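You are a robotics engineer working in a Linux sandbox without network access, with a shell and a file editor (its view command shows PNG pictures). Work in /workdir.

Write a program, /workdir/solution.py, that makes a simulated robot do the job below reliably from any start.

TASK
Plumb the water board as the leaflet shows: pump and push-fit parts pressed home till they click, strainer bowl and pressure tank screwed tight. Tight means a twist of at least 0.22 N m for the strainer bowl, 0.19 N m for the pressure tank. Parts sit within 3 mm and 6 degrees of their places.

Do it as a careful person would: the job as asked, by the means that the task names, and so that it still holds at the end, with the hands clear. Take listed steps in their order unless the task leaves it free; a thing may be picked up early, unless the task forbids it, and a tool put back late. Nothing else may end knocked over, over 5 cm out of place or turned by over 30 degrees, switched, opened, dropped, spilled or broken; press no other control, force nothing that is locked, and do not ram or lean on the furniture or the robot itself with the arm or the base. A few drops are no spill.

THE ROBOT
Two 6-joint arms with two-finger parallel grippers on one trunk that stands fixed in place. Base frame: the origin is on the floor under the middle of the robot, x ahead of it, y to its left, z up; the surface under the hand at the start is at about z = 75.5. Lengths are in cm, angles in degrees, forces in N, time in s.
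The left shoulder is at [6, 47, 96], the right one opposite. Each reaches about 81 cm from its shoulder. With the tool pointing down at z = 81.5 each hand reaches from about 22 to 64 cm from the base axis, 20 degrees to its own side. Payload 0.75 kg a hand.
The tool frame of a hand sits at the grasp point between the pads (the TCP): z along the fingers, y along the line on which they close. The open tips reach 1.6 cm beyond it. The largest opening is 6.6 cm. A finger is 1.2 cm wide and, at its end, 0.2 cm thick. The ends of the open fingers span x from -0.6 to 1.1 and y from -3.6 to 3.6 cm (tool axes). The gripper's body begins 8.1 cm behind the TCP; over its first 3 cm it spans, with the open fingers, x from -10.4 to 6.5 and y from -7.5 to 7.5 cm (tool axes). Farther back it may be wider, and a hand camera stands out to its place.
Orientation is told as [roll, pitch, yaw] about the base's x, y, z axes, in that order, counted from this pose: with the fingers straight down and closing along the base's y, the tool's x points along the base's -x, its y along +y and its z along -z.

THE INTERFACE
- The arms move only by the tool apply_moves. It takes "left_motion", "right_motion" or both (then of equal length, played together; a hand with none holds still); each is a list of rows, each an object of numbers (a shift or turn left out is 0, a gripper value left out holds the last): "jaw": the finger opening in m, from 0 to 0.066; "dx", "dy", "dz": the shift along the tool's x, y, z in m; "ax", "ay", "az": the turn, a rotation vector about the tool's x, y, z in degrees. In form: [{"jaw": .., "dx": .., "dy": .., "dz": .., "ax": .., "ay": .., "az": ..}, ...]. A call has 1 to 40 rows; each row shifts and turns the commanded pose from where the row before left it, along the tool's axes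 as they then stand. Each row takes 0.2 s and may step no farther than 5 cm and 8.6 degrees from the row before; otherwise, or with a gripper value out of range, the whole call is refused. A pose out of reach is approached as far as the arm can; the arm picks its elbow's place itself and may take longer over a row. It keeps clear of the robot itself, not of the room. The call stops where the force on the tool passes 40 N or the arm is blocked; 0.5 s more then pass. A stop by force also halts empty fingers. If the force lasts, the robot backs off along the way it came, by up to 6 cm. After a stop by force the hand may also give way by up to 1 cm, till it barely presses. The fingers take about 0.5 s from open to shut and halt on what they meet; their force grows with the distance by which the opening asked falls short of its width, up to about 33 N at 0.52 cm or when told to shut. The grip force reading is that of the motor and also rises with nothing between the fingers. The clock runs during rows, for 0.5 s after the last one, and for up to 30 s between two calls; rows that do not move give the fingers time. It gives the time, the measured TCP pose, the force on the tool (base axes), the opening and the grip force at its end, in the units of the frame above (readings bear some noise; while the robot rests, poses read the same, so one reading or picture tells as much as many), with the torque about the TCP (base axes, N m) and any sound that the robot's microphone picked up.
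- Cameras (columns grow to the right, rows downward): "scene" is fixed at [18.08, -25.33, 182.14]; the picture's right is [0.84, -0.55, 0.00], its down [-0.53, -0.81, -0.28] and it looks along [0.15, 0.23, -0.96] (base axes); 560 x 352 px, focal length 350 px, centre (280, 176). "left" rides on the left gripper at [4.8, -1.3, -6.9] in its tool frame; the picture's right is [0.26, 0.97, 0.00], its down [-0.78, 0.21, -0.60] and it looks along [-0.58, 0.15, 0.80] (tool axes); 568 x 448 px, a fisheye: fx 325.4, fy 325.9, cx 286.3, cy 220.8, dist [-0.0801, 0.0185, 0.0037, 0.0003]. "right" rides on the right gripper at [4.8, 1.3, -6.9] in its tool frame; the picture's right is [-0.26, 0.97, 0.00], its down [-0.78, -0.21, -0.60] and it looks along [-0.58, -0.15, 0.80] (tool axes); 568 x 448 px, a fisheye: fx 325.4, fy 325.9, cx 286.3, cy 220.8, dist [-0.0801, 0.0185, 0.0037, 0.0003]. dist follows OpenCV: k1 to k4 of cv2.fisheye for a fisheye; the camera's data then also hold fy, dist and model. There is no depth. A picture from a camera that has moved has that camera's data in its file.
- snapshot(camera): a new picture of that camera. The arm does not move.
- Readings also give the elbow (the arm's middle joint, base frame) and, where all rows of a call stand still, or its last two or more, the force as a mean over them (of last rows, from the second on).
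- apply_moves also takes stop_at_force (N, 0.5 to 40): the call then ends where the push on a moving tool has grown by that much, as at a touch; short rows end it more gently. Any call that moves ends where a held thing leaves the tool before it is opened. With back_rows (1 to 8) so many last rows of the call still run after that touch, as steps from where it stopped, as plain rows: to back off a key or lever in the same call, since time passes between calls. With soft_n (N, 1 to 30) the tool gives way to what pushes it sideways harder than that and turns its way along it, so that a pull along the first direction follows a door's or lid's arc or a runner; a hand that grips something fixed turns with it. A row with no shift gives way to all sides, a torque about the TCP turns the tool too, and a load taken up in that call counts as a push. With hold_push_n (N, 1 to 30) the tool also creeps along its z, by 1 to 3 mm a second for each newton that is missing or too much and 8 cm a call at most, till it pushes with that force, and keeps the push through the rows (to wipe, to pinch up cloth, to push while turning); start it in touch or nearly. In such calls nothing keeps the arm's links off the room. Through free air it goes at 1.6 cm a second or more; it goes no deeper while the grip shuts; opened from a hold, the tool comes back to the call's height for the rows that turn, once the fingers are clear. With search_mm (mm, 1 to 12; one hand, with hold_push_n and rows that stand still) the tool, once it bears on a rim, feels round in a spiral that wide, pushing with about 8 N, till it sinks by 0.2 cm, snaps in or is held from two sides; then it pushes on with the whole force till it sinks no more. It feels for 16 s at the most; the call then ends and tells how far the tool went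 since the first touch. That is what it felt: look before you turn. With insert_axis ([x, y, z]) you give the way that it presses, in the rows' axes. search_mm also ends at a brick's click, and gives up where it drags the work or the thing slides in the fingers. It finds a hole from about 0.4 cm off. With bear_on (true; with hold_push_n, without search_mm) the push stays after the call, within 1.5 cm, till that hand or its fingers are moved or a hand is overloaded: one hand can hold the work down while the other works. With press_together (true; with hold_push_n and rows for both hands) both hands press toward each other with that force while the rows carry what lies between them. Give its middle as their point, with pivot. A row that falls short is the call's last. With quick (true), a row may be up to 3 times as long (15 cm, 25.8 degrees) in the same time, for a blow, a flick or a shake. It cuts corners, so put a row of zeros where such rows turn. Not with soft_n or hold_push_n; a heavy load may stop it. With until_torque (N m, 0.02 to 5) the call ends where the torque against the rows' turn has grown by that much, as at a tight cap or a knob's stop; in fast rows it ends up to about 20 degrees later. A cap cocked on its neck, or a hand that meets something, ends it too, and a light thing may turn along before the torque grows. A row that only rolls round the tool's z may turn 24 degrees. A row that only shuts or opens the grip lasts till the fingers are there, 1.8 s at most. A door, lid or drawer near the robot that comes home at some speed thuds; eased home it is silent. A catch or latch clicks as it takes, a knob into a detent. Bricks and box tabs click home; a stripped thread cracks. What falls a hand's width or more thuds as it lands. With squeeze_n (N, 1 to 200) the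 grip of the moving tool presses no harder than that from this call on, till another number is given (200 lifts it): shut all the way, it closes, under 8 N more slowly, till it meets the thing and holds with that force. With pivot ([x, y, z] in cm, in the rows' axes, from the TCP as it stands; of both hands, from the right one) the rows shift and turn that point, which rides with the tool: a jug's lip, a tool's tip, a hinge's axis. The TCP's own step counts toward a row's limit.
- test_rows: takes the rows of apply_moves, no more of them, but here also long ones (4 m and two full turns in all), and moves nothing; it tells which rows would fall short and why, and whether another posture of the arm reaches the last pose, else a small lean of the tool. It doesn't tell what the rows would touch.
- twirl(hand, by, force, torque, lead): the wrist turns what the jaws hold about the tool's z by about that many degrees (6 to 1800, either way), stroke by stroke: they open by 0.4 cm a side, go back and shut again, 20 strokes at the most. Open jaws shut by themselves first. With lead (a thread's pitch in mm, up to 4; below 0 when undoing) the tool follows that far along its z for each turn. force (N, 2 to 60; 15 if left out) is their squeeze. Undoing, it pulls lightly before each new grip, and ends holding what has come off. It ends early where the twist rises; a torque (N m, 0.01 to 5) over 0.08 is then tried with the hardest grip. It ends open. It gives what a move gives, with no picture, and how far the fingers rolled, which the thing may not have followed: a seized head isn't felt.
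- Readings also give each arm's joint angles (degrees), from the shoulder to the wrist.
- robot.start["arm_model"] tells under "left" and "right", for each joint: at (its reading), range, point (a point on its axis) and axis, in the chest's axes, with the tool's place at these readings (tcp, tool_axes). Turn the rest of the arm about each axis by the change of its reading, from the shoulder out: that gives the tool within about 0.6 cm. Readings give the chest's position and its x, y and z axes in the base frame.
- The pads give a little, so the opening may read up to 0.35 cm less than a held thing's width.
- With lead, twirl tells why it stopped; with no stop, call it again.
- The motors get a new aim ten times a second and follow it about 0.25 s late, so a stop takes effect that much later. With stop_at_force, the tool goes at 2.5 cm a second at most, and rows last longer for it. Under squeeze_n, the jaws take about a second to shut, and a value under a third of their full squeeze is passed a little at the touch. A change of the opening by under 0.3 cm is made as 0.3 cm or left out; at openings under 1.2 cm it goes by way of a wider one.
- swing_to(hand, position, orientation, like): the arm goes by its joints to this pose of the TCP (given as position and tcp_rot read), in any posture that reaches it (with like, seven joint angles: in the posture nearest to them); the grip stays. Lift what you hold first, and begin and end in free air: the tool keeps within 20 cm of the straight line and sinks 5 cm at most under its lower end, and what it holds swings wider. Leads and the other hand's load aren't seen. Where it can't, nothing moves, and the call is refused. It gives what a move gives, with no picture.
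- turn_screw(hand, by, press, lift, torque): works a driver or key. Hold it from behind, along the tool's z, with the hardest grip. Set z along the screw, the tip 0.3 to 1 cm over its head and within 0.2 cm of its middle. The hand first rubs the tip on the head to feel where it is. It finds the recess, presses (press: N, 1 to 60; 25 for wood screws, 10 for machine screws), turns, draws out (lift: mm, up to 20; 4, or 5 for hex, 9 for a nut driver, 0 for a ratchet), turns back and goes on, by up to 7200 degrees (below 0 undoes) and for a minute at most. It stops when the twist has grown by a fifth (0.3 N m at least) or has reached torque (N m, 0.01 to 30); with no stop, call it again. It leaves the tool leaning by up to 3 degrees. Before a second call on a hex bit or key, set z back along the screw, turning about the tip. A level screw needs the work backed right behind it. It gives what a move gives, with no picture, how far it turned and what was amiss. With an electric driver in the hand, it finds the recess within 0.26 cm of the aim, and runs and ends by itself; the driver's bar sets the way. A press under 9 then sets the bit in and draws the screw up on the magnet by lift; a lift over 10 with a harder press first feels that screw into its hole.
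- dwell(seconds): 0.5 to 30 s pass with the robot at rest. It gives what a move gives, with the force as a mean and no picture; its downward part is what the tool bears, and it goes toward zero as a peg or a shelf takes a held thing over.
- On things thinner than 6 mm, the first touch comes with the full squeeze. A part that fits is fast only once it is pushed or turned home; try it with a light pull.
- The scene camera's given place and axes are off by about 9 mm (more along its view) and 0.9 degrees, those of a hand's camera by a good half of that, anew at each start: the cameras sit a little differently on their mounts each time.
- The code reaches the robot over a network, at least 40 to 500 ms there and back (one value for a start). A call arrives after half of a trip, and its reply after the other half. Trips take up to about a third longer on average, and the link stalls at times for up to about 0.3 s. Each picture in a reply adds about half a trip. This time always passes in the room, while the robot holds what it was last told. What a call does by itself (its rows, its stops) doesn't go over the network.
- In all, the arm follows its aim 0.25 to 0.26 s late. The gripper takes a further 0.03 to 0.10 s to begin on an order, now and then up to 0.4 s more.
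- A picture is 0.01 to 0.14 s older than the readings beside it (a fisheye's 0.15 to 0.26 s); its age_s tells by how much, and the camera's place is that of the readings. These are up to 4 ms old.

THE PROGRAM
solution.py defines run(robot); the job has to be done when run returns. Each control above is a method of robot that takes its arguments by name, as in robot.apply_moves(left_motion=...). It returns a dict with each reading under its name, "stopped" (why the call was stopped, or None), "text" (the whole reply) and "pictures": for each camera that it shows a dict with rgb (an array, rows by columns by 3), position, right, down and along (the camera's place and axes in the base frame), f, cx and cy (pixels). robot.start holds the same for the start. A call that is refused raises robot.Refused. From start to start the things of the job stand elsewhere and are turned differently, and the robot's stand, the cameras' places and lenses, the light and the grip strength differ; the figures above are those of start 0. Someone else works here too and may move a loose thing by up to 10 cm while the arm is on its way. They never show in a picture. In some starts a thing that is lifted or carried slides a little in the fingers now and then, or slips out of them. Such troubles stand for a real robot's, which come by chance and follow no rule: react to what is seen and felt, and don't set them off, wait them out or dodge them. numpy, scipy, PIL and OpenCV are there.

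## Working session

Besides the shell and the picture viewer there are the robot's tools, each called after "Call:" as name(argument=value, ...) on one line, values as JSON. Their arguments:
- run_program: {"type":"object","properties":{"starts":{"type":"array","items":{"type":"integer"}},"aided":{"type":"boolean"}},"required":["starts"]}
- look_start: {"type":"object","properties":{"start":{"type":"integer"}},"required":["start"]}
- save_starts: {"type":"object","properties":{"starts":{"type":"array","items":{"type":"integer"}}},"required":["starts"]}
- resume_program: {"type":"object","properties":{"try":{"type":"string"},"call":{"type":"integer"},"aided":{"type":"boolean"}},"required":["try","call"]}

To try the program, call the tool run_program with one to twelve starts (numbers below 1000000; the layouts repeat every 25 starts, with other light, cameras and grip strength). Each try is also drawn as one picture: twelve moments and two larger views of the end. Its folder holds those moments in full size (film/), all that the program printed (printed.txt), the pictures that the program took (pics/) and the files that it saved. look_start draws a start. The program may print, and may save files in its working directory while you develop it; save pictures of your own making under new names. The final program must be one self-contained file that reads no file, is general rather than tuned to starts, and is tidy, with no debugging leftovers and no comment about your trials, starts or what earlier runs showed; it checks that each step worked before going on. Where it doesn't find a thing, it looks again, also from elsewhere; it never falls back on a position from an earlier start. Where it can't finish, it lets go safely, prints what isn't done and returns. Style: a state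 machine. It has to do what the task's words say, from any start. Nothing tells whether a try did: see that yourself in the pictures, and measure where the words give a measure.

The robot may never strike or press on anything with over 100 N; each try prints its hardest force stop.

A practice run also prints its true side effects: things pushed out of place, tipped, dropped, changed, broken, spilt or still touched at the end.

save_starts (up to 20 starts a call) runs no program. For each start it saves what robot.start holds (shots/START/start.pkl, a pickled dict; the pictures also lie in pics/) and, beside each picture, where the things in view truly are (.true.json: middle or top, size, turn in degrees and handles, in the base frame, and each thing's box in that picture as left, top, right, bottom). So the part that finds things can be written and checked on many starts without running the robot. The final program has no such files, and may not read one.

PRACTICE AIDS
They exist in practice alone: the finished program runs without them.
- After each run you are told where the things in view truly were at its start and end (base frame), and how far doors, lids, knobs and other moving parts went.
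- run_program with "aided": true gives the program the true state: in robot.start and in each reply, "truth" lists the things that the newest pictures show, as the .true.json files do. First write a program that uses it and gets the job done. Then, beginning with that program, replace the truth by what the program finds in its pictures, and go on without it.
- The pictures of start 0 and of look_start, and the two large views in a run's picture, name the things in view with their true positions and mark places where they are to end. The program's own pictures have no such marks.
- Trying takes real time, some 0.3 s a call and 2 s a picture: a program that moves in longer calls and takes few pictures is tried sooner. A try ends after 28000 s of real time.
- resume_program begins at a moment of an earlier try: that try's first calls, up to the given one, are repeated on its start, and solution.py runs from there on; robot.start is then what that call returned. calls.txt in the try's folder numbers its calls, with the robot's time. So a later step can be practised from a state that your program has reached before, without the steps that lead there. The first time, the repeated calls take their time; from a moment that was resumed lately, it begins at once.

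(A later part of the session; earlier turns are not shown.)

```bash
cd /workdir && sed -n 1,310p src/70_job.py
```

```text
# ---------------------------------------------------------------- the job

# Where each camera looks in the survey: x, y to its own side, tilt, heading and roll.
SURVEY = np.array([(44, 2, 10, 0, 0), (31, 14, 0, 0, -30), (44, 22, 30, 45, 70), (29, 33, 0, 0, 0), (29, 52, 0, 0, 30),
                   (49, 42, 0, 0, 0), (66, 33, 15, 0, 0), (64, 12, 30, -25, -45), (57, -2, 32, 5, 10)])
UNSEEN = Body('unseen', Shape([box((22, 95), (-75, 75), (TABLE, 88.5), WOOD)]), np.eye(4))
PATIENCE = 12                            # setbacks with one part before the job is given up
DIPS = 9                                 # tries at a seat's mouth before the grip is thought over
THREAD = 800                             # degrees that a thread takes at least
TWIST = 0.4                              # N m at which a thread is left


class Lost(Trouble):
    """The part isn't where it was believed to be."""


class Job:
    """The state machine. Each state is a method that returns the next one."""

    def __init__(self, robot):
        self.rig = Rig(robot)
        self.eyes = Eyes(self.rig)
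        self.board = self.eyes.board
        self.planner = Planner(self.rig, self.board)
        self.parts = make_parts()
        self.stands = Body('rack', rack_shape()), Body('holder', holder_shape())
        self.part = self.parts[0]
        self.arm = self.source = self.way = self.seat = self.hold = self.swing = self.last_seen = self.trouble = None
        self.watched, self.dips, self.beside = False, 0, np.zeros(2)

    def step(self, state):
        try:
            return state()
        except (Trouble, self.rig.robot.Refused) as trouble:
            trace('TROUBLE', str(trouble)[:150])
            self.trouble = trouble
            self.part.setbacks += 1
            if state == self.finish:
                return None
            return self.recover if self.part.setbacks <= PATIENCE else self.finish

    # -- finding things

    def look_round(self):
        """Views of the whole table, from other places after each setback."""
        rig, views, random = self.rig, [], np.random.default_rng(self.part.setbacks)
        with rig.minding(UNSEEN):
            for arm in (rig.right, rig.left):
                views.append(self.eyes.view(arm))
                changes = random.normal(size=SURVEY.shape) * (2, 4, 5, 15, 20) * (self.part.setbacks > 0)
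                for x, y, tilt, swung, roll in SURVEY + changes:
                    target = np.array([x, -arm.sign * y, RACK_TOP])
                    look = (turn(Z, heading(target - arm.shoulder) + arm.sign * swung) @ turn(Y, -tilt)
                            @ pose(FINGERS_DOWN) @ turn(Z, arm.sign * roll))
                    posture = arm.solve(shift(target) @ look @ shift(-arm.mount[:3, 3] - 30 * SIGHT))
                    if arm.slack(posture) > 1 and rig.gaps(arm.balls(posture, OPEN), [UNSEEN]) > 1.5:
                        with contextlib.suppress(NoWay):
                            rig.travel(arm, posture, OPEN)
                            views.append(self.eyes.view(arm))
                rig.park(arm)
        return views

    def look_at(self, place):
        """Views of a place from five sides."""
        rig, views, target = self.rig, [], np.r_[place[:2], RACK_TOP + 1]
        arm = min(rig.arms, key=lambda arm: norm(arm.shoulder - target))
        side = turn(Z, 137.5 * self.part.setbacks)[:3, 0]

        def merit(sights):
            used = sum(4 * np.exp(-(angle(sights, target - view.position) / 25) ** 2) for view in views)
            return norm(sights) / 8 + unit(sights) @ (3 * Z + side) + used

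        space = Body('unseen', Shape([upright(0, 0, -3, 1.5 * self.part.shape.reach, 11, WOOD)]), shift(target))
        with rig.minding(space):
            for _ in range(5):
                with contextlib.suppress(NoWay):
                    rig.travel(arm, self.planner.viewpoint(arm, target, (23, 28, 34), merit, [space], 6), OPEN)
                    views.append(self.eyes.view(arm))
        return views

    def survey(self):
        """Looks over the whole table, and finds everything that isn't fitted yet."""
        views = self.look_round()
        if not self.rig.bodies:
            self.eyes.orient(views)
        self.rig.bodies = known = [self.board, Body('wall', wall_shape(), self.board.pose)]
        known += [part for part in self.parts if part.fitted or part.entered]
        rack, holder = self.stands
        survey = Survey(views, known)
        for stand, x, y, z in ((rack, 0, 32, RACK_TOP), (holder, 11, -34, RACK_TOP),
                               (Body('leaflet', leaflet_shape()), 24, 0, TABLE)):
            survey.find_stand(stand, shift(*(self.board.position[:2] + (x, y)), z))
            known.append(stand)
        for part in self.parts:
            if part not in known and any(survey.find_at_home(part, home) for home in homes(part, rack, holder)):
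                known.append(part)
        for sure in (0.25, 0):
            survey = Survey(views, known)
            for part in sorted(self.parts, key=lambda part: -part.shape.reach):
                if part not in known and survey.find_part(part) > part.faint + sure:
                    known.append(part)
        for part in self.parts:
            if part not in known:
                part.pose = None
                known.append(part)
        return self.choose

    def locate(self):
        """Looks for the part round where it last was: on its stand, lying about, or in its seat."""
        part = self.part
        if part.pose is not None:
            self.last_seen, part.pose = part.middle, None
        if self.last_seen is None:
            return self.survey
        views = self.look_at(self.last_seen)
        survey = Survey(views, [body for body in self.rig.bodies if body.pose is not None])
        if not any(survey.find_at_home(part, home) for home in homes(part, *self.stands)):
            share, lying = survey.find_part(part), part.pose
            if self.seat is not None and self.eyes.spot_seated(part, views, self.seat) > max(share, part.faint):
                return self.judge
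            part.pose = lying if share > part.faint + 0.1 else None
        if part.pose is None:
            return self.survey
        trace('located', part.middle)
        if norm(part.middle - self.last_seen) > 1:
            part.bar = part.faint
        return self.pick

    def choose(self):
        """Turns to the first part that isn't fitted yet."""
        waiting = [part for part in self.parts if not part.fitted]
        if not waiting:
            return self.finish
        if waiting[0] is not self.part:
            self.part, self.seat, self.last_seen = waiting[0], None, None
            for arm in self.rig.arms:
                arm.tried = []
        return self.regrip if self.part.entered else self.pick

    # -- getting hold of a part

    def take(self, arm, grip, handle):
        """Closes the hand on the part with this grip, looking twice on the way."""
        part, rig, giver = self.part, self.rig, self.rig.other(arm)
        trace('take', arm.side, handle=handle, at=part.middle, tilt=angle(part.pose[:3, 2], Z))
        arm.tried.append(part.pose @ grip)
        rig.travel(arm, arm.solve(backed(part.pose @ grip, APPROACH, handle.rise)), handle.opening)
        level = part.middle[2]
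        for reach in (1.4, 0.5):
            view, before = self.eyes.view(arm), part.pose
            if giver.load:
                options = translations(grid(*3 * [steps(reach / 2, reach / 6)])) @ part.pose
                share = self.eyes.spot(part, [view], options, tied(part, shift(part.middle), 2, reach / 3))
            else:
                share = self.eyes.spot_standing(part, view, reach, level)
            if share < part.bar * (1 if reach > 1 else 0.7):
                part.pose, part.bar = before, 0.7 * part.bar
                raise Lost(f'the {part.name} is not in its place')
            if not part.folds:
                part.pose = shift(part.position - before[:3, 3]) @ swing(before[:3, 3], before[:3, 2], part.pose[:3, 2]) @ before
            if giver.load:
                giver.grip = inverse(part.pose) @ giver.tool
            if reach > 1:
                rig.line(arm, backed(part.pose @ grip, 3.2, handle.rise), 0.15)
        axis = unit((part.pose @ grip)[:3, 2] - handle.rise * Z)
        rig.settle(arm, backed(part.pose @ grip, 2.6, handle.rise), axis=axis, within=0.15)
        if rig.creep(arm, part.pose @ grip, PAD, axis, 0.9):
            rig.settle(arm, part.pose @ grip, axis=axis, within=0.1, tries=3)
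        elif norm((part.pose @ grip - arm.tool)[:3, 3]) > 0.45:
            raise Lost(f'the fingers met something at the {part.name}')
        miss = offset(grip @ shift(PAD), inverse(part.pose) @ arm.tool @ shift(PAD))
        rig.grip(arm, *part.pinch)
        trace('gripped', miss=miss, width=arm.width, wanted=handle.diameter, lean=angle(grip[:3, 2], -Z), tilt=angle(axis, -Z), q=arm.joints)
        if not part.holds(arm.width, handle) or handle.use != SHIFT and arm.width < handle.diameter - 0.4:
            raise Lost(f'the fingers missed the {part.name}')
        closing, square = grip[:3, 1], np.cross(grip[:3, 1], handle.axis)
        miss -= np.r_[square * (miss[:3] @ square), closing * (miss[3:] @ closing)]
        giver.load, arm.load, arm.handle, arm.grip = None, part, handle, nudged(grip @ shift(PAD), miss) @ shift(-PAD)
        self.arm, arm.bias, part.leans = arm, np.eye(4), False

    def let_go(self, arm):
        """Opens the fingers a little and draws the hand back."""
        arm.load = None
        self.rig.grip(arm, min(arm.width + 1.1, OPEN))
        self.rig.line(arm, arm.tool @ shift(0, 0, -APPROACH / 2), 0.15)

    def pick(self):
        if self.part.pose is None:
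            raise Lost(f'the {self.part.name} has not been seen')
        self.take(*self.planner.pick_for(self.part))
        self.source, self.part.turned = self.part.pose, 0
        return self.lift

    def lift(self):
        if self.is_at_seat():
            self.draw_out()
        self.rig.line(self.arm, shift(0, 0, HOVER + 1) @ self.arm.tool, 0.08)
        return self.inspect

    def inspect(self):
        """Looks how the part lies in the hand, and decides how to go on with it."""
        arm, part = self.arm, self.part
        self.eyes.spot_held(arm, [self.eyes.view(arm)], arm.tool, 0.6)
        self.way = self.planner.way_on(arm, part, arm.grip, arm.handle, self.planner.seat_costs(part))
        trace('way', self.way.kind, self.way.cost, lean=angle(arm.grip[:3, 2], -Z), w=arm.width)
        return {'fix': self.align, 'pass': self.hand_over, 'lay': self.set_down, None: self.put_back}[self.way.kind]

    def hand_over(self):
        giver, grips = self.arm, self.part.grips
        self.rig.travel(giver, giver.solve(self.way.place @ giver.grip))
        self.eyes.spot_held(giver, [self.eyes.view(giver)], giver.tool, 0.6)
        self.take(self.rig.other(giver), grips.poses[self.way.index], grips.handles[self.way.index])
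        self.let_go(giver)
        self.rig.line(giver, giver.tool @ shift(0, 0, -APPROACH / 2))
        return self.inspect

    def lay(self, place):
        """Lowers the part to this pose or till it touches down, and lets go."""
        arm, tool = self.arm, place @ self.arm.grip
        self.rig.travel(arm, arm.solve(shift(0, 0, HOVER) @ tool))
        self.rig.creep(arm, shift(0, 0, -0.3) @ tool, PAD, -Z, 0.9)
        trace('laid', miss=offset(tool, arm.tool), F=arm.force)
        self.part.pose = place
        self.let_go(arm)

    def set_down(self):
        """Lays the part where it can be picked up better."""
        self.lay(self.way.place)
        return self.again

    def again(self):
        self.part.setbacks += 1
        return self.pick if self.part.setbacks <= PATIENCE else self.finish

    def put_back(self):
        self.lay(self.source)
        raise Lost(f'the {self.part.name} could not be used as it was held')

    # -- bringing it to its seat

    def height(self):
        """How far the part is above its seat."""
        return self.part.position[2] - self.seat[2, 3]

    def aside(self):
        """How far the part is beside its seat."""
        return self.part.position[:2] - self.seat[:2, 3]

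    def is_at_seat(self):
        return self.seat is not None and self.part.pose is not None and norm(self.aside()) < 1.5

    def is_in(self):
        """Whether the part stands upright in its seat's mouth."""
        part = self.part
        return (self.is_at_seat() and norm(self.aside()) < 0.35 and -0.8 < self.height() < part.depth - part.sink
                and angle(part.pose[:3, 2], Z) < 8)

    def has_clicked(self):
        return self.part.joint == 'push' and self.is_at_seat() and 'snap' in self.rig.heard

    def over(self, height):
        """The tool's pose with the part so far above its seat."""
        return shift(*self.beside, height) @ self.seat @ self.arm.grip

    @property
    def foot(self):
        """The part's lower end, in the tool frame."""
        return inverse(self.arm.grip)[:3, 3]

    def watch(self, across):
        """Has the other camera look on from the side, as squarely across this direction as it can."""
        other, across = self.rig.other(self.arm), unit(across * (1, 1, 0))

        def merit(sights):
            return norm(sights) / 6 + 4 * (unit(sights) @ across) ** 2 + 8 * unit(sights)[:, 2] ** 2

        with contextlib.suppress(NoWay):
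            mouth = self.seat[:3, 3] + (self.part.depth + 0.5) * Z
            self.rig.travel(other, self.planner.viewpoint(other, mouth, (14, 18, 23, 29, 36), merit, [self.part]), OPEN)
            self.watched = True

    def measure(self, reach, twice=False):
        """Finds the held part's pose against the board with both cameras, the other one from one side or from two."""
        arm, other, views = self.arm, self.rig.other(self.arm), []
        if self.rig.is_parked(other) or not self.watched:
            self.watch(np.cross(self.over(0)[:3, 1], Z))
        if twice:
            first, tool = self.eyes.view(other), arm.tool
            self.watch(first.position - self.seat[:3, 3])
            views = [first] * bool(apart(tool, arm.tool)[0] < 0.1)
        views = [self.eyes.view(arm), self.eyes.view(other), *views]
        views = [view for view in views if self.eyes.anchor(view) or view.arm is arm]
        hand = views[0].pose @ inverse(arm.mount)
        arm.grip = arm.grip @ inverse(arm.bias)
        seen = self.eyes.spot_held(arm, views, hand, reach)
        arm.bias = inverse(hand) @ arm.tool
        arm.grip = arm.grip @ arm.bias
        arm.follow()
        return seen

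    def align(self):
        """Holds the part over its seat."""
        arm, self.seat = self.arm, self.way.place
        self.watched, self.dips, self.beside, self.rig.heard = False, 0, np.zeros(2), ''
        arm.tried.append(self.over(0))
        self.rig.travel(arm, arm.solve(self.over(self.part.depth + HOVER)))
        arm.bias = np.eye(4)
        self.measure(0.8)
        if arm.slack(arm.solve(self.over(0))) < 0:
            raise NoWay(f'the seat is out of reach as the {self.part.name} is held')
```

```bash
cd /workdir && sed -n 311,610p src/70_job.py
```

```text
        return self.drop if self.part.joint == 'drop' else self.dip

    def draw_out(self):
        """Pulls the part clear of its seat. A steady pull doesn't wedge it as a straight move would."""
        for force in (3, 5, 8, 12, 16):
            if self.height() < self.part.depth + 0.1:
                self.rig.bear(self.arm, self.arm.tool, -force, self.foot)
                self.show(f'drawn {force}')

    def hover(self, height, twice=False):
        """Holds the part still so far over its seat, and measures where it truly is."""
        self.rig.line(self.arm, self.over(height), 0.1)
        self.rig.settle(self.arm, self.over(height), self.foot, within=0.2, tries=2)
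        self.measure(0.4, twice)

    def dip(self):
        """Tries the part at its seat's mouth.

        After a miss it aims a little to the side on which the part went down, and later farther round each time.
        """
        arm, part, rig, count = self.arm, self.part, self.rig, max(self.dips - 2, 0)
        lowest = np.clip(part.pose[:2, 2], -0.07, 0.07) * (self.dips > 0)
        self.draw_out()
        if self.dips == DIPS:
            raise Trouble(f'the {part.name} does not go in')
        self.hover(part.depth + 1.1, twice=self.dips > 0 or part.broad)
        self.dips += 1
        self.beside = lowest + 0.09 * np.sqrt(count) * turn(Z, 137.5 * count + 90 * part.setbacks)[:2, 0]
        mouth, arc = self.over(part.depth), unit(arm.arc(part.position))
        rig.line(arm, shift(-0.55 * arc) @ mouth, 0.08)
        rig.settle(arm, shift(-0.4 * arc) @ mouth, self.foot, arc)
        self.show(f'over {self.dips}')
        rig.sink(arm, self.foot, self.height() - part.depth + 0.2)
        self.show('touch')
        return self.enter

    def enter(self):
        """Leans on the part till all of its lower end is in the seat's mouth. A broad one may tip in the fingers instead."""
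        arm, part = self.arm, self.part
        for force in (3, 6, 6):
            self.rig.bear(arm, self.over(self.height() - 0.1), force, self.foot)
            self.show('dipped')
            if self.has_clicked():
                return self.press
            if norm(self.aside()) > 0.6:
                break
            if part.broad and self.height() < part.depth - part.sink:
                seen = self.measure(0.5)
                self.show('seen')
                if not seen and self.dips < 3 or angle(part.pose[:3, 2], Z) > 4:
                    break
            if carry(part.pose, part.sole)[:, 2].max() < self.seat[2, 3] + part.depth - part.sink:
                return {'push': self.press, 'set': self.settle_in, 'screw': self.start_thread}[part.joint]
        return self.dip

    def show(self, tag):
        trace(tag, h=self.height(), xy=self.aside(), tilt=offset(self.seat, self.part.pose)[:3], F=self.arm.force,
              T=self.arm.torque, w=self.arm.width, s=self.rig.heard)

    # -- fixing it

    def pushes(self):
        """Forces and tilts to try in turn: ever harder, then rocking a part that may be wedged, then hardest."""
        for force in (9, 16, 22, 28):
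            yield force, np.eye(4)
        for way in (0, 180, 90, 270, 45, 225):
            tilt = turn_about(self.seat[:3, 3] + self.part.depth / 2 * Z, turn(Z, way)[:3, 0], 2 if self.part.broad else 3.5)
            yield from ((6, tilt), (27, tilt))
        for force in (6, 35, 42, 50):
            yield force, np.eye(4)

    def press(self):
        """Pushes till the part clicks. After a force stop only a brisk push gets farther."""
        arm, part, rig, halted = self.arm, self.part, self.rig, False
        part.entered = False
        rig.park(rig.other(arm))
        for force, tilt in self.pushes():
            if self.has_clicked() or self.height() < -0.8 or norm(self.aside()) > 0.8:
                break
            try:
                rig.bear(arm, tilt @ self.over(min(self.height() - 0.1, 0.3)), force, self.foot,
                         1.0 if halted and force > 30 else 0.15)
            except Halted:
                halted = True
                trace('halted')
            self.show(f'F{force}')
        rig.bear(arm, arm.tool, 0, self.foot, 0.4)
        if not self.has_clicked():
            raise Trouble(f'the {part.name} did not click')
        return self.done

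    def drop(self):
        """Centres a ring just over its neck, where the fingers can't follow, and lets it fall."""
        for height in (1.2, 0.6):
            self.hover(self.part.depth + height)
        self.rig.settle(self.arm, self.over(self.part.depth), self.foot, tries=7)
        self.show('in')
        return self.release

    def settle_in(self):
        """Lowers a part that only rests in its seat."""
        self.rig.creep(self.arm, self.over(0.1), self.foot, -Z, 0.4)
        self.show('in')
        return self.release

    def release(self):
        """Lets go, and looks whether the part lies in its seat."""
        arm, part = self.arm, self.part
        self.let_go(arm)
        views = [self.eyes.view(each) for each in (arm, self.rig.other(arm))]
        views = [view for view in views if self.eyes.anchor(view) or view.arm is arm]
        share = self.eyes.spot_seated(part, views, self.seat)
        self.show('rests')
        if share < part.faint:
            raise Lost(f'the {part.name} does not lie in its seat')
        return self.judge

    def judge(self):
        """Goes on with a part that was seen lying free in its seat, or askew on it."""
        if self.is_in():
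            return self.regrip if self.part.joint in ('push', 'screw') else self.done
        self.part.leans = True
        return self.again

    def swing_to(self, spin, **options):
        """Turns the hand round the seat's axis to the spin, which counts from the grip's own."""
        arm, centre = self.arm, self.seat[:3, 3]
        spins = np.linspace(self.spin(), spin, int(abs(spin - self.spin()) / 8) + 2)[1:]
        hold = shift(0, 0, arm.tool[2, 3] - self.hold[2, 3]) @ self.hold if arm.load else self.hold
        self.rig.move(arm, arm.solve(turn_about(centre, Z, spins) @ hold), **options)

    def spin(self):
        middle = sum(self.swing) / 2
        return middle + wrap(heading((self.arm.tool @ inverse(self.hold))[:3, 0]) - middle)

    def stroke(self, spin, pace):
        """Turns the part towards the spin; tells whether its twist stopped the hand."""
        start = self.spin()
        try:
            self.swing_to(spin, pace=pace, push=3, until_torque=TWIST)
            return False
        except Twisted:
            return True
        finally:
            self.part.turned += start - self.spin()
            self.show(f'turned {self.part.turned:.0f}')

    def start_thread(self):
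        """Turns the part in a little, and tries with a light pull whether its thread has caught."""
        arm, part, rig = self.arm, self.part, self.rig
        rig.park(rig.other(arm))
        self.hold = self.over(0.4)
        self.swing = self.planner.swing_range(arm, self.hold, self.seat[:3, 3])
        trace('swing', *map(int, self.swing))
        part.entered = True
        self.stroke(max(self.swing[0], -120), 0.6)
        before = self.height()
        rig.bear(arm, arm.tool, -np.clip(0.8 / arm.softness(part.position, Z), 4, 9), self.foot)
        self.show('pulled')
        if self.height() - before < 0.3:
            return self.screw
        part.entered, part.turned = False, 0
        self.draw_out()
        rig.line(arm, shift(0, 0, part.depth + 1.3 - self.height()) @ arm.tool, 0.1)
        self.swing_to(0)
        return self.dip

    def screw(self):
        """Turns the part stroke by stroke, till it stops the hand and proves tight."""
        part, proofs, limit = self.part, 0, self.part.turned + 2000
        idle = 0.1 + 0.4 * norm(self.hold[:2, 2])
        while proofs < (1 if part.turned > THREAD else 3):
            if part.turned > limit:
                raise Trouble(f'the {part.name} does not get tight')
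            if self.spin() - self.swing[0] < 25:
                self.wind_back()
            late = part.turned + self.spin() - self.swing[0] > THREAD
            stopped = self.stroke(self.swing[0], 0.5 if late else 1.0)
            if not stopped and not late:
                idle = max(idle, self.arm.torque[2])
            proofs = proofs + 1 if stopped and self.is_tight(idle) else 0
        return self.done

    def is_tight(self, idle):
        """Turns on in short steps with a new grip; tells whether the twist rises well over that of idle turning."""
        self.wind_back(max(self.swing[0] + 30 - self.spin(), 5))
        for _ in range(4):
            self.swing_to(self.spin() - 7, pace=0.4, push=3)
            self.part.turned += 7
            self.show(f'tried {idle:.2f}')
            if self.arm.torque[2] > idle + TWIST:
                return True
        return False

    def wind_back(self, by=360):
        """Opens the fingers, turns them back and takes hold again."""
        arm, part, rig = self.arm, self.part, self.rig
        rig.bear(arm, arm.tool, 0, self.foot, 0.3)
        arm.load, part.pose = None, shift(0, 0, 0.4) @ self.seat
        rig.grip(arm, min(arm.handle.diameter + 1.1, OPEN))
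        spin = min(self.spin() + by, self.swing[1])
        self.swing_to(spin, pace=2.5 if self.hold[2, 2] < -0.97 else 1.0)
        rig.settle(arm, turn_about(self.seat[:3, 3], Z, spin) @ self.hold, within=0.12, tries=2)
        rig.grip(arm, *part.pinch)
        if not part.holds(arm.width, arm.handle):
            raise Lost(f'the {part.name} has left its thread')
        arm.load, arm.grip = part, inverse(part.pose) @ arm.tool

    def regrip(self):
        """Takes a new hold of a part that stands in its seat's mouth or on its thread."""
        part = self.part
        part.pose, part.entered, part.leans = shift(0, 0, np.clip(self.height(), 0, part.depth)) @ self.seat, True, False
        seats = self.planner.seat_costs(part)
        costs = {arm: self.planner.pick_costs(arm, part, part.grips) + seats[arm] for arm in self.rig.arms}
        arm = min(costs, key=lambda arm: costs[arm].min())
        index = costs[arm].argmin()
        if np.isinf(costs[arm][index]):
            raise NoWay(f'the {part.name} is out of reach in its seat')
        self.take(arm, part.grips.poses[index], part.grips.handles[index])
        self.beside = self.aside()
        return self.start_thread if part.joint == 'screw' else self.press

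    def done(self):
        self.part.fitted, self.part.pose = True, self.seat
        if self.arm.load:
            self.let_go(self.arm)
        return self.choose

    # -- setbacks and the end

    def holding(self):
        """The arm that still has the part between its fingers, if any."""
        for arm in self.rig.arms:
            if arm.load:
                self.rig.grip(arm, *self.part.pinch)
                if self.part.holds(arm.width, arm.handle):
                    return arm
                arm.load = None
        return None

    def withdraw(self, arm):
        """Frees an empty hand that may be touching something."""
        if self.rig.room(arm) < 1.5:
            with contextlib.suppress(Trouble):
                self.let_go(arm)

    def recover(self):
        """Goes on with the part if it is still in hand; else frees the hands and looks for it."""
        part, rig = self.part, self.rig
        if self.has_clicked() and not part.fitted:
            return self.done
        part.entered &= not isinstance(self.trouble, Lost)
        holder = None if part.entered or part.fitted else self.holding()
        for arm in rig.arms:
            arm.trim = np.zeros(6)
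            if arm is not holder:
                arm.load = None
                self.withdraw(arm)
                with contextlib.suppress(NoWay):
                    rig.park(arm)
        if not holder:
            return self.choose if part.fitted or part.entered else self.locate
        self.arm = holder
        if self.is_at_seat() and -0.8 < self.height() < part.depth - part.sink and part.setbacks % 3:
            return self.look_again
        return self.lift if rig.room(holder) < 2 else self.inspect

    def look_again(self):
        """Measures a part that is part way in. One that is stuck deep in its socket gets a new grip there."""
        part = self.part
        if self.measure(0.8, twice=True) and self.is_in() and part.joint == 'push' and self.height() < part.depth / 2:
            part.entered = True
            self.let_go(self.arm)
            return self.regrip
        return self.enter

    def finish(self):
        """Lays down what is still in hand, and takes the hands away."""
        part = self.part
        with contextlib.suppress(Trouble):
            self.arm = None if part.entered or part.fitted else self.holding()
            if self.arm:
                self.lift()
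                way = self.planner.resting_place(self.arm, part, self.arm.grip, self.arm.width, self.planner.seat_costs(part))
                self.lay(way.place if way.kind else self.source)
        for arm in self.rig.arms:
            if not arm.load or part.entered:
                self.withdraw(arm)
        for arm in sorted(self.rig.arms, key=lambda arm: arm is self.arm):
            with contextlib.suppress(Trouble):
                self.rig.park(arm)


def run(robot):
    job = Job(robot)
    state = job.survey
    while state:
        state = job.step(state)
    waiting = [part.name for part in job.parts if not part.fitted]
    print(f"Not done: {', '.join(waiting)} ({job.trouble})." if waiting else 'The water board is plumbed.')
```

```bash
cd /workdir && cat src/55_rig.py src/35_jobs.py
```

```text
# ---------------------------------------------------------------- moving among things

HOME = np.array([10, -25, 115, 0, 70, 0], float)
TRUNK = np.array([15.0, 82.0])           # the upper front edge of the robot's body: x and z


class Trouble(Exception):
    """A step can't go on as planned."""


class Halted(Trouble):
    """The robot has cut a move short."""


class NoWay(Trouble):
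    """There is no clear way to a place."""


class Twisted(Halted):
    """A turning hand has met the torque at which it was to stop."""


def ball_gaps(balls, others):
    """The smallest gap between each set of balls and one other set."""
    gaps = cdist(balls[..., :3].reshape(-1, 3), others[:, :3]) - others[:, 3]
    return (gaps.min(1).reshape(balls.shape[:-1]) - balls[..., 3]).min(-1)


class Rig:
    """Both arms, the things around them, and the moves that keep clear of those."""

    def __init__(self, robot):
        self.robot = robot
        self.left, self.right = self.arms = [Arm(side, robot.start) for side in ('left', 'right')]
        self.bodies = []
        self.heard = ''

    def other(self, arm):
        return self.right if arm is self.left else self.left

    # -- clearance

    @contextlib.contextmanager
    def minding(self, space):
        """Keeps the arms out of a space in which things may stand unseen."""
        self.bodies.append(space)
        try:
            yield
        finally:
            self.bodies.remove(space)

    def gaps(self, balls, skip=(), within=3.0):
        """The smallest gap between each set of balls and the trunk, the table or the things on it."""
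        flat = balls.reshape(-1, 4)
        trunk = norm(np.maximum(flat[:, [0, 2]] - TRUNK, 0)) - 3.5
        gaps = np.minimum(np.minimum(flat[:, 2] - TABLE, trunk) - flat[:, 3], within)
        for body in self.bodies:
            if body.pose is not None and body not in skip:
                near = np.flatnonzero(norm(flat[:, :3] - body.middle) - flat[:, 3] < body.shape.reach + gaps)
                if len(near):
                    gaps[near] = body.distance(flat[near, :3], gaps[near] + flat[near, 3]) - flat[near, 3]
        return gaps.reshape(balls.shape[:-1]).min(-1)

    def clearance(self, arm, postures, width, skip=()):
        """The gap between an arm with its load and everything else, at each of a stack of postures."""
        balls, other = arm.balls(postures, width), self.other(arm)
        if arm.load:
            marks = np.c_[carry(inverse(arm.grip), arm.load.shape.marks), np.zeros(len(arm.load.shape.marks))]
            balls = np.concatenate([balls, placed(arm.forward(postures), marks)], -2)
        gaps = self.gaps(balls, [arm.load, *skip])
        return gaps if other in skip else np.minimum(gaps, ball_gaps(balls, other.balls(other.joints, other.width)))

    def room(self, arm):
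        """The same where the arm is now."""
        return self.clearance(arm, arm.joints[None], arm.width)[0]

    # -- calls

    def play(self, arm, rows, **options):
        """Plays the rows; raises Trouble if the robot stops short."""
        for first in range(0, len(rows), 40):
            reply = self.robot.apply_moves(**{f'{arm.side}_motion': rows[first:first + 40]}, **options)
            self.hear(arm, reply)
            if any('dx' in row for row in rows) and any('out of reach' in key for key in reply):
                arm.guess_aim()
                raise Halted(f'the {arm.side} arm fell short')

    def hear(self, arm, reply):
        self.heard += reply.get('heard') or ''
        for each in self.arms:
            each.read(reply)
        if reason := reply['stopped']:
            for each in self.arms:
                each.guess_aim()
            raise (Twisted if 'torque' in reason else Halted)(f'the {arm.side} arm {reason}')

    def fix_aim(self, arm):
        """Tells the arm its aim outright if that is in doubt and there is room, as rows only ever shift it."""
        if arm.aim_known and (np.abs(arm.strain) < arm.play + 1.2)[:3].all() or self.room(arm) < 1:
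            return
        aim = arm.joints + arm.lag(arm.joints)
        tool = arm.nominal(aim)
        angles = Rotation.from_matrix(tool[:3, :3] @ FINGERS_DOWN).as_euler('xyz', degrees=True)
        with contextlib.suppress(self.robot.Refused):
            self.hear(arm, self.robot.swing_to(hand=arm.side, position=tool[:3, 3].tolist(), orientation=angles.tolist(),
                                               like=np.insert(arm.joints, 2, 0).tolist()))
            arm.aim, arm.aim_known = aim, True

    def move(self, arm, postures, pace=1.0, jaw=None, push=0, **options):
        """Moves through the postures, leading each joint by what its friction holds back, and pushing down so hard."""
        aims, here, lead = [], arm.joints, np.clip(arm.strain, -arm.play, arm.play)
        for posture in postures:
            extra = arm.give(posture, -push * Z, arm.nominal(posture)[:3, 3])
            way = posture - here + extra
            wanted = np.where(np.abs(way) > 0.03, arm.play * np.sign(way), lead)
            if pace < 0.5 and np.abs(wanted - lead).max() > 0.6:
                aims.append(here + arm.lag(here) + 0.15 * lead + 0.85 * wanted)
            aims.append(posture + arm.lag(posture) + wanted + extra)
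            here, lead = posture, wanted
        rows, before = arm.rows_to(aims, pace), arm.joints
        if jaw is not None:
            rows[max(len(rows) // 2, len(rows) - 4)]['jaw'] = jaw / 100
        self.play(arm, rows + [{}] * (pace > 0.1), **options, **({'quick': True} if pace > 1 else {}))
        return np.sign(lead) * ((arm.joints - before) * np.sign(lead) > 0.15)

    def line(self, arm, goal, pace=0.2):
        """Moves the tool straight to the goal."""
        start, step = arm.tool, offset(arm.tool, goal)
        count = int(np.ceil(max(norm(step[3:]) / 2.5, norm(step[:3]) / 8, 0.1)))
        postures = arm.solve(np.array([nudged(start, step * (k + 1) / count) for k in range(count)]))
        if arm.slack(postures).min() < -4:
            raise NoWay('a straight move is out of reach')
        self.move(arm, postures, pace)

    def nudge(self, arm, goal, point, axis, pace=0.08):
        """One small step that brings a point of the hand to where the goal has it; tells which joints slid.

        The shoulder is slow to reverse, so it keeps its way where a slight tilt or a slight miss
        along the axis allows it.
        """
        at = carry(arm.tool, point)
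        miss = np.r_[offset(arm.tool, goal)[:3], carry(goal, point) - at]
        weights = np.zeros((6, 6))
        weights[:3, :3], weights[3:, 3:] = np.eye(3) / 0.6, np.eye(3) / 0.03 - np.outer(axis, axis) * (1 / 0.03 - 1 / 0.12)
        matrix, options = weights @ arm.jacobian(arm.joints, at), []
        for free in ([0, 1, 2, 3, 4, 5], [0, 2, 3, 4, 5]):
            step = np.zeros(6)
            step[free] = np.linalg.lstsq(np.vstack([matrix[:, free], np.eye(len(free)) / 3]),
                                         np.r_[weights @ miss, np.zeros(len(free))], rcond=None)[0]
            options.append((norm(matrix @ step - weights @ miss) ** 2 + 5 * (step[1] * arm.strain[1] < 0), step))
        return self.move(arm, [arm.joints + min(options, key=lambda option: option[0])[1]], pace)

    def settle(self, arm, goal, point=PAD, axis=Z, within=0.06, tries=5):
        """Nudges the hand in free air till the point is at its goal, above all across the axis."""
        for _ in range(tries):
            miss = carry(goal, point) - carry(arm.tool, point)
            trace('settle', miss=miss, tilt=apart(arm.tool, goal)[1], strain=arm.strain, trim=arm.trim)
            if norm(np.cross(miss, axis)) < within and abs(miss @ axis) < 0.25 and apart(arm.tool, goal)[1] < 1.2:
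                return
            slid = self.nudge(arm, goal, point, axis)
            if norm(carry(goal, point) - carry(arm.tool, point)) > 1.1:
                raise Trouble(f'something is in the way of the {arm.side} arm')
            arm.learn(slid)

    def creep(self, arm, goal, point, axis, stride, pace=0.08):
        """Advances along the axis to the goal in short steps that keep the course; False if something is in the way."""
        def left():
            return (carry(goal, point) - carry(arm.tool, point)) @ axis

        mark, lag = left(), max(6 * arm.softness(carry(arm.tool, point), axis), 0.25)
        while left() > 0.15:
            mark = max(mark - stride if mark > 1.3 * stride else min(mark - 0.15, 0), left() - max(stride, 1.2 * lag))
            slid = self.nudge(arm, shift(-mark * axis) @ goal, point, axis, pace)
            trace('creep', mark=mark, miss=carry(shift(-mark * axis) @ goal, point) - carry(arm.tool, point), F=arm.force, lag=lag)
            if left() > mark + lag or (axis[2] < -0.9 and arm.force[2] > 11 and left() > mark + 0.1):
                return False
            if left() < mark + 0.15:
                arm.learn(slid)
        return True

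    def sink(self, arm, point, by):
        """Lowers a point of the hand by so much, or till it touches, with the shoulder alone: the other joints move in jerks."""
        level, aim = carry(arm.tool, point)[2] - by, arm.aim - arm.strain
        aim[1] += arm.play[1]
        while arm.strain[1] < arm.play[1] + 0.6 and (at := carry(arm.tool, point))[2] > level:
            aim = aim + SHOULDER * min((level - at[2]) / arm.arc(at)[2] + 0.05, 0.3)
            self.play(arm, arm.rows_to([aim], 0.08) + [{}])
            trace('sink', left=carry(arm.tool, point)[2] - level, strain=arm.strain)

    def grip(self, arm, jaw, squeeze=200):
        """Works the fingers, and waits till they are at rest."""
        for _ in range(8):
            before = arm.width
            self.play(arm, [{'jaw': jaw / 100}] + [{}] * (1 if squeeze > 8 else 4), squeeze_n=squeeze)
            if squeeze > 8 or abs(arm.width - before) < 0.04:
                return

    def bear(self, arm, goal, force, point, pace=0.12):
        """Aims at the goal, and so far beyond it that the point of the hand pushes down with the force."""
        posture = arm.solve(goal)
        push = arm.give(posture, -force * Z, carry(goal, point))
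        lead = arm.play * np.clip((posture - arm.joints + push) / 0.1, -1, 1)
        self.play(arm, arm.rows_to([posture + arm.lag(posture) + lead + push], pace) + [{}])

    # -- routes

    def travel(self, arm, goal, jaw=None):
        """Goes to the posture by a clear route, after the other arm has made way if need be."""
        other, ends = self.other(arm), arm.joints + np.linspace(0.2, 1, 9)[:, None] * (goal - arm.joints)
        if not other.load and ball_gaps(arm.balls(ends, OPEN), other.balls(other.joints, other.width)).min() < 2:
            self.park(other)
        self.go(arm, goal, jaw)

    def go(self, arm, goal, jaw=None):
        """Takes a roomy route if there is one, by way of the arm's home if need be; else a narrow one slowly."""
        self.fix_aim(arm)
        for margin, pace in ((2.5, 0.8 if arm.load else 1.0), (1.5, 0.45), (0.7, 0.25)):
            for stops in ([arm.joints, goal], [arm.joints, HOME, goal]):
                legs = [self.route(arm, np.array(ends), max(arm.width, jaw or 0), margin) for ends in zip(stops, stops[1:])]
                if all(leg is not None for leg in legs):
                    self.move(arm, np.vstack(legs), pace, jaw)
                    return self.fix_aim(arm)
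        raise NoWay(f'no clear route for the {arm.side} arm')

    @staticmethod
    def waypoints(arm, ends):
        """Postures behind, above and round both ends of a route, and high over its middle."""
        random, lifts = np.random.default_rng(0), np.array([(0, -1, 0, 0, 0.5, 0), (0, -1.5, 1, 0, 0.3, 0)])
        backs = translations(np.outer((3, 6, 10, 16), -Z))
        found = [arm.solve(tool @ backs) for tool in arm.forward(ends)]
        found += [ends + size * lift for size in (4, 8, 14, 22, 32) for lift in lifts]
        found += [ends + random.normal(size=(2, 6)) * 5 + random.uniform(0, 12) * lifts[1] for _ in range(14)]
        found += [ends.mean(0) + random.normal(size=(12, 6)) * 15 + 35 * lifts[1]]
        return np.clip(np.vstack(found), *JOINT_LIMITS)

    def route(self, arm, ends, width, margin):
        """The shortest way between two postures that keeps the margin, except near its ends."""
        tips, room = arm.forward(ends)[:, :3, 3], self.clearance(arm, ends, width)

        def clear(postures):
            away = norm(arm.forward(postures)[:, None, :3, 3] - tips)
            wanted = np.minimum((np.minimum(room, 0.6 * margin) - 0.15 + 0.06 * margin * away).min(1), margin)
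            return self.clearance(arm, postures, width) >= wanted

        @functools.cache
        def passable(first, last):
            shares = np.linspace(0, 1, int(np.ceil(lengths[first, last] / 2)) + 2)[1:-1, None]
            return clear(nodes[first] + shares * (nodes[last] - nodes[first])).all()

        nodes = self.waypoints(arm, ends)
        nodes = np.vstack([ends, nodes[clear(nodes)]])
        lengths = np.abs(nodes - nodes[:, None]) @ (1.2, 1.2, 0.9, 0.3, 0.4, 0.2) + 2
        for _ in range(150):
            onward, path = dijkstra(lengths, indices=1, return_predecessors=True)[1], [0]
            if onward[0] < 0:
                break
            while path[-1] != 1:
                path.append(onward[path[-1]])
            blocked = next((edge for edge in zip(path, path[1:]) if not passable(*edge)), None)
            if not blocked:
                return nodes[path[1:]]
            lengths[blocked] = lengths[blocked[::-1]] = np.inf
        return None

    @staticmethod
    def is_parked(arm):
        return np.abs(arm.joints - HOME)[:3].max() < 5

    def park(self, arm):
        """Draws the arm up and out of the other's way."""
        if not self.is_parked(arm):
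            self.go(arm, HOME)
# ---------------------------------------------------------------- parts, their grips and their seats

PAD = np.array([0.4, 0.0, 0.9])          # the middle of the finger pads, in the tool frame
LEANS, SPINS = np.arange(0, 181, 10), np.arange(0, 360, 10)

FIX, PASS, SHIFT = range(3)              # what a grip is good for at best: fixing a part, handing it over, or moving it
ASKEW, ENDWISE = (-30, 30), (75, 105)


class Handle(typing.NamedTuple):
    """A round stretch of a part where it may be gripped.

    bite is how far the fingertips pass its middle, and play how much wider they open. In a tight
    spot the grip may slide along it, and close at a slant in the given range. With a radius it is
    the wall of a ring round the axis. With a rise the hand comes down to it more steeply than it points.
    """

    middle: tuple
    axis: np.ndarray
    diameter: float
    bite: float = 0.7
    cost: float = 0
    use: int = FIX
    slide: float = 0
    slant: tuple = (-4, 4)
    play: float = 1.4
    radius: float = 0
    rise: float = 0

    @property
    def opening(self):
        return min(self.diameter + self.play, OPEN)


def grip_poses(handle, spin, lean, roll, bite, slide=0, slant=0, shove=0):
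    """Poses of the tool in the part's frame; shove is how far off their middle the pads take it. Each number may be an array."""
    def along(axis, lengths):
        return translations(np.atleast_1d(lengths)[:, None] * axis)

    return (frame(handle.axis, across(handle.axis)[0], handle.middle) @ along(Z, slide) @ turn(Z, spin) @ shift(handle.radius * Y)
            @ turn(X, slant) @ turn(Y, 180 - lean) @ turn(Z, roll) @ along(X, shove - PAD[0]) @ along(Z, bite - FINGERTIP))


class Part(Body):
    """A loose part.

    seat is its place in the board's frame, depth how far it sinks into that place, and joint how it
    is fixed there; once it has sunk in by sink, it stays there by itself. folds tells how often it
    looks the same in a full turn about its z; 0 means round. faint is the share of its edges that
    shows at least, and top_heavy how far its centre of mass lies over its middle.
    """

    def __init__(self, name, shape, seat, depth, joint, handles, folds=0, pinch=(0, 200), weight=0.2, two_ended=False,
                 faint=0.4, sink=0.5, push=24, top_heavy=0):
        super().__init__(name, shape)
        self.seat, self.depth, self.joint, self.handles = seat, depth, joint, handles
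        self.folds, self.pinch, self.weight, self.two_ended = folds, pinch, weight, two_ended
        self.faint, self.sink, self.push, self.top_heavy = faint, sink, push * (joint == 'push'), top_heavy
        self.leans, self.entered, self.fitted = False, False, False
        self.turned, self.setbacks, self.bar = 0, 0, faint

    def grips(self):
        """The grips that close squarely on the middle of a handle, with the spins about it side by side."""
        kinds = [(h, lean, roll) for h in self.handles if h.use != SHIFT for lean in LEANS for roll in (0, 180)]
        return Grips(self, np.concatenate([grip_poses(h, SPINS, lean, roll, h.bite) for h, lean, roll in kinds]),
                     [h for h, _, _ in kinds for _ in SPINS], 1 if self.folds else len(SPINS))

    @property
    def sole(self):
        """Points round the part's lower end."""
        return self.shape.marks[self.shape.marks[:, 2] < 0.1]

    @property
    def broad(self):
        return np.ptp(self.sole, axis=0).max() > 6

    def holds(self, width, handle):
        """Whether fingers that stop at this width have the handle between them."""
        return max(0.4 * handle.diameter, self.pinch[0] + 0.05) < width < handle.diameter + 0.4


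class Grips:
    """Ways to hold a part, as poses of the tool in its frame. Runs of stride grips differ by a spin that doesn't show."""

    def __init__(self, part, poses, handles, stride=1):
        self.poses, self.handles, self.stride = poses, handles, stride
        self.widths, self.openings, self.costs, self.uses, self.rises = np.array(
            [(h.diameter, h.opening, h.cost, h.use, h.rise) for h in handles], float).reshape(-1, 5).T
        for width, opening in set(zip(self.widths, self.openings)):
            chosen = np.flatnonzero((self.widths == width) & (self.openings == opening))
            for jaw, back in ((width + 0.3, 0), (opening, 0), (opening, 1.5), (opening, 3)):
                balls = placed(self.poses[chosen[::stride]] @ shift(0, 0, -back), hand_balls(jaw))
                gaps = part.shape.distance(balls[..., :3].reshape(-1, 3), 4.0).reshape(balls.shape[:2]) - balls[..., 3]
                self.costs[chosen[np.repeat(gaps.min(1), stride) < 0]] = np.inf

    def beside(self, grip, width, wanted=True):
        """The cost of each grip for a second hand, while a first one holds the part with this grip."""
        costs, first = np.full(len(self.costs), np.inf), placed(grip, np.vstack([hand_balls(width), finger_balls(width + 1)]))
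        for second in np.unique(self.widths):
            chosen = np.flatnonzero(np.isfinite(self.costs) & (self.widths == second) & wanted
                                    & (angle(self.poses[:, :3, 2], grip[:3, 2]) > 45))
            for part in np.array_split(chosen, len(chosen) // 100 + 1):
                balls = placed(self.poses[part], np.vstack([hand_balls(second), finger_balls(second + 1.4)]))
                costs[part] = tightness(ball_gaps(balls, first) - 0.15) * 2
        return costs


def make_parts():
    """The parts in the leaflet's order."""
    def port(name, z):
        return shift(MANIFOLD_X, PORTS[name], z)

    def link(name, span, colour, seat):
        handles = [Handle((0, 0, 4.05), Y, 1.16, 0.9, slide=span / 2 - 2.9, slant=ASKEW)]
        for y in (-span / 2, span / 2):
            handles += [Handle((0, y, 3.2), Z, 2.06, 0.7, 1, PASS, 1.0, (-15, 15)),
                        Handle((0, y, 0.7), Z, 1.16, 0.7, 1, PASS, 0.3, ASKEW),
                        Handle((0, y - np.sign(y), 4.05), Y, 2.06, 0.7, 1, SHIFT, 0.8, (-15, 15))]
        return Part(name, link_shape(span, colour), seat, 1.7, 'push', handles, folds=2)

    stem = PORT_TOP - 1.72
    parts = [
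        Part('pump', pump_shape(), shift(*CRADLE, 0), 0.8, 'push',
             [Handle((0, 0.2, 3.68), Y, 4.88, 1.2, slide=0.5), Handle((0, -4.5, 3.68), Y, 4.88, 1.2, 8, SHIFT, 2)],
             folds=1, weight=5.5, faint=0.28, sink=0.12, push=38),
        Part('ring', ring_shape(), shift(*STRAINER, 2.22), 1.7, 'drop',
             [Handle((0, 0, 0.2), Z, 0.4, bite, cost, radius=2.32) for bite, cost in ((0.45, 0), (0.14, 6))],
             pinch=(0, 12), two_ended=True, sink=1.25),
        Part('screen', screen_shape(), shift(*STRAINER, 2.6), 0.9, 'set',
             [Handle((0, 0, 3.2), Z, 2.3, slide=0.4), Handle((0, 0, 0.8), Z, 2.3, 0.7, 1, PASS, 0.4),
              Handle((0, 0, 2), Z, 4.0, 0.7, 2, SHIFT, 0, ENDWISE)], pinch=(0, 8), two_ended=True, sink=0.45),
        Part('bowl', bowl_shape(), shift(*STRAINER, 2.5), 1.0, 'screw', [Handle((0, 0, 3.2), Z, 4.7, 1.0, slide=0.5)],
             pinch=(3.6, 200), faint=0.3, sink=-0.2),
        link('short link', 7.5, BLACK, shift(MANIFOLD_X - 3.75, PORTS['link'], stem) @ turn(Z, 90)),
        link('long link', 9.0, PAINTS['blue'], shift(OUTLET[0], OUTLET[1] - 4.5, stem)),
        Part('tank', tank_shape(), port('tank', 3.03), 1.05, 'screw',
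             [Handle((0, 0, z), Z, 5.58, 1.2, cost, slide=0.7) for z, cost in ((9.3, 0.5), (7.0, 0), (4.5, 1))]
             + [Handle((0, 0, 0.45), Z, 1.56, 0.9, 8, SHIFT, 0.15, (-10, 10)),
                Handle((0, 0, 12.95), Z, 0.84, 0.9, 9, SHIFT, 0, (-10, 10))], weight=2.2, sink=0.2),
        Part('stop', stop_shape(), port('stop', stem), 1.7, 'push',
             [Handle((0, 0, 2.85), Z, 1.8, 0.45, slant=(-15, 15)), Handle((0, 0, 0.7), Z, 1.18, 0.5, 1, PASS, 0.2, ASKEW),
              Handle((0, 0, 1.65), Z, 3.3, 0.55, 2, SHIFT, 0, ENDWISE)]),
        Part('gauge', gauge_shape(), port('gauge', stem), 1.7, 'push',
             [Handle((0, 0, 3.8), Z, 4.2, 0.8, slide=0.3), Handle((0, 0, 0.8), Z, 1.16, 0.7, 1, PASS, 0.3)],
             weight=0.6, faint=0.3, top_heavy=1.1)]
    parts += [Part(f'{colour} riser', riser_shape(PAINTS[colour]), port(colour, stem), 1.7, 'push',
                   [Handle((0, 0, 4.6), Z, 1.18, 0.9, slide=0.8), Handle((0, 0, 3.4), Z, 1.18, 0.9, 0.5, slant=ASKEW),
                    Handle((0, 0, 1.4), Z, 1.18, 0.9, 0.5, PASS, 0.8)], two_ended=True)
              for colour in ('green', 'red', 'blue')]
    parts += [Part(f'{colour} valve', valve_shape(PAINTS[colour]), port(colour, stem + 4.5), 1.7, 'push',
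                   [Handle((0, 0, 4.5), Z, 2.16, 0.8, slide=0.4), Handle((0, 0, 1.1), Z, 2.16, 0.7, 1, PASS, 0.4)], folds=1)
              for colour in ('green', 'red', 'blue')]
    return parts
```

```bash
cd /workdir && cat tmp/t1.py; cat tmp/ld.py; cat tmp/p2.py; cat dev/exp_full.py; cat dev/build.py; cat dev/ed.py
```

```text
import sys; sys.path.insert(0,'tmp')
from ld import *
job=load('041_start17',612); p=job.part; pl=job.planner
t=time.process_time(); seats=pl.seat_costs(p); print(time.process_time()-t)
lean=angle(p.grips.poses[:,:3,2],-Z).round()
for a in job.rig.arms:
    a.tried=[]
    t=time.process_time(); c=pl.pick_costs(a,p,p.grips); print(a.side,time.process_time()-t)
    for l in range(0,80,10): m=(lean==l)&(p.grips.uses==0); print('  ',l,seats[a][m].min().round(1),c[m].min().round(1))
for b in job.rig.bodies: print(b.name,b.middle.round(1),end='; ')
import sys; sys.path.insert(0,'dev')
from wrap import *
import types; m=types.ModuleType('exp'); sys.modules['exp']=m
class J(Job): pass
m.J=J
def load(run,n): return pickle.load(open(f'runs/{run}/ck/{n}.pkl','rb'))[0]
from ld import *
import glob
PARTS=make_parts()
def tru(s):
    T={}
    for c in ('scene','left','right'):
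        for t in json.load(open(glob.glob(f'shots/{s}/pics/*{c}.true.json')[0]))['things']: T[(t['name'],tuple(t['centre']))]=t
    return list(T.values())
def snap(job):
    for p in job.parts:
        if p.pose is None or p.leans: continue
        low=carry(p.pose,p.shape.edges(p.shape.middle+1000*Y)[0])[:,2].min()
        levels=np.array([74,76.2,77.0,74.5,74.4,75.2] if abs(p.pose[2,2])>.9 and ('link' in p.name or 'riser' in p.name or p.name in('ring','tank')) else [74,76.2])
        if p.name=='ring': levels=np.array([77.0])
        p.pose=shift(0,0,levels[np.abs(levels-low).argmin()]-low)@p.pose
def scene(s):
    f=sorted(g for g in glob.glob(f'runs/*_start{s}/ck/42.pkl') if int(g[5:8])>=33)
    if f:
        job=pickle.load(open(f[-1],'rb'))[0]
    elif s<12:
        rig,e,V,T=pickle.load(open(f'tmp/sv{s}.pkl','rb')); b=e.board; F=pickle.load(open(f'tmp/fd{s}.pkl','rb'))
        job=J.__new__(J); job.rig,job.eyes,job.board,job.planner,job.parts=rig,e,b,Planner(rig,b),make_parts()
        for p in job.parts: p.pose=F.get(p.name)
        rig.bodies=[b,Body('wall',wall_shape(),b.pose),Body('rack',rack_shape(),F['rack']),Body('holder',holder_shape(),F['holder']),Body('leaflet',leaflet_shape(),F['leaflet'])]+job.parts
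        for a in rig.arms: a.joints=HOME.copy()
    else: return None
    job.rig.bodies[1].shape=wall_shape()
    for q in PARTS: q.grips
    refresh(job,PARTS)
    for p in job.parts:
        if p.pose is None:
            print(s,p.name,'from truth'); p.pose=poses_from(tru(s))[p.name][0]
    snap(job)
    return job
def views_of(job,d):
    out=[]
    for f in sorted(glob.glob(d+'/pics/*.png'))[3:]:
        side=f[:-4].split('_')[-1]; c=json.load(open(f[:-3]+'json')); c['rgb']=cv2.imread(f)[...,::-1].copy()
        v=View(c); arm=getattr(job.rig,side); v.arm=arm; v.joints=arm.nominal_joints(v.pose@inverse(arm.stated_mount)); v.width=6.6; v.beside=[]; Eyes.place(v); out.append(v)
    return out
if __name__=='__main__':
  for s in eval(sys.argv[1]):
    job=scene(s)
    if job is None: continue
    rig,e,pl=job.rig,job.eyes,job.planner; out=[]; t=time.process_time()
    for p in job.parts:
        try:
            if p.pose is None: raise Trouble
            arm,g,h=pl.pick_for(p); c=pl.pick_costs(arm,p,Grips(p,g[None],[h]))[0]; w=pl.way_on(arm,p,g,h,pl.seat_costs(p))
            gap=rig.gaps(arm.balls(arm.solve(p.pose@g),min(h.diameter+h.play,OPEN)),[p])
            o=f"""{p.name[:7]}:{arm.side[0]}{"*" if h.play<1 else ""}{"FPS"[h.use]} d{h.diameter:.1f} {c:.0f}/{angle((p.pose@g)[:3,2],-Z):.0f} g{gap:.2f}{f" r{h.rise:.1f}" if h.rise>.1 else ""} {w.kind}{w.cost:.0f}"""
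            if w.kind=='fix':
                o+=f'/{angle(g[:3,2],-Z):.0f}'
                if w.cost+c<12: o=None
            if w.kind=='pass': o+=f'/{angle(p.grips.poses[w.index][:3,2],-Z):.0f}'
            if w.kind=='lay': o+=f'@{carry(inverse(e.board.pose),w.place[:3,3])[:2].round()}t{angle(w.place[:3,2],Z):.0f}'
            if o: out.append(o)
        except Trouble as x: out.append(f'{p.name} FAIL')
        p.pose=e.board.pose@p.seat
    print(s,e.board.position[:2].round(),'t%.0f'%(time.process_time()-t),' | '.join(out),flush=True)
from wrap import *
import wrap as W, traceback
class J(Job):
    def step(self,state):
        try: nxt=Job.step(self,state)
        except Exception as e:
            trace('CRASH',traceback.format_exc()[-500:].replace('\n',' | ')); self.trouble=Trouble('crash'); self.part.setbacks+=3
            if state==self.finish or self.board.pose is None: return None
            nxt=self.recover if self.part.setbacks<=S.PATIENCE else self.finish
        if nxt==self.finish and not all(p.fitted for p in self.parts) and self.board.pose is not None:
            part=self.part; trace('SKIP',part.name,truth_of(self,part.name.split()[-1]))
            try: self.finish()
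            except Exception: trace('CRASH',traceback.format_exc()[-500:].replace('\n',' | '))
            if any(a.load for a in self.rig.arms): return None
            part.fitted=True
            if part.pose is None or part.middle[2]>88: part.pose=shift(0,200,0)
            for p in self.parts:
                if part.name=='pump' and 'link' in p.name or p.name==part.name.replace('riser','valve'): p.fitted=True; p.pose=p.pose if p.pose is not None else shift(0,200,0)
            return self.choose
        return nxt
def run(robot):
    S.PATIENCE=7
    job,state=begin(robot,J); state=getattr(job,state)
    while state:
        W.enter(job,state); state=job.step(state)
import glob,sys,os
def text(): return '\n\n'.join(open(f).read().rstrip('\n')+'\n' for f in sorted(glob.glob('/workdir/src/*.py')))
if __name__=='__main__': open(sys.argv[1] if len(sys.argv)>1 else '/workdir/solution.py','w').write(text())
def sub(path,old,new,count=1):
    p='/workdir/src/'+path.replace('.py','')+'.py' if not path.startswith('/') else path
    s=open(p).read()
    assert old in s,(path,old)
    assert count!=1 or s.count(old)==1,(path,s.count(old),old)
    open(p,'w').write(s.replace(old,new))
def between(path,first,last,new):
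    """replace from the start of first up to (not including) last"""
    p='/workdir/src/'+path.replace('.py','')+'.py' if not path.startswith('/') else path
    s=open(p).read(); i=s.index(first); j=s.index(last,i+1) if last else len(s)
    open(p,'w').write(s[:i]+new+s[j:])
```

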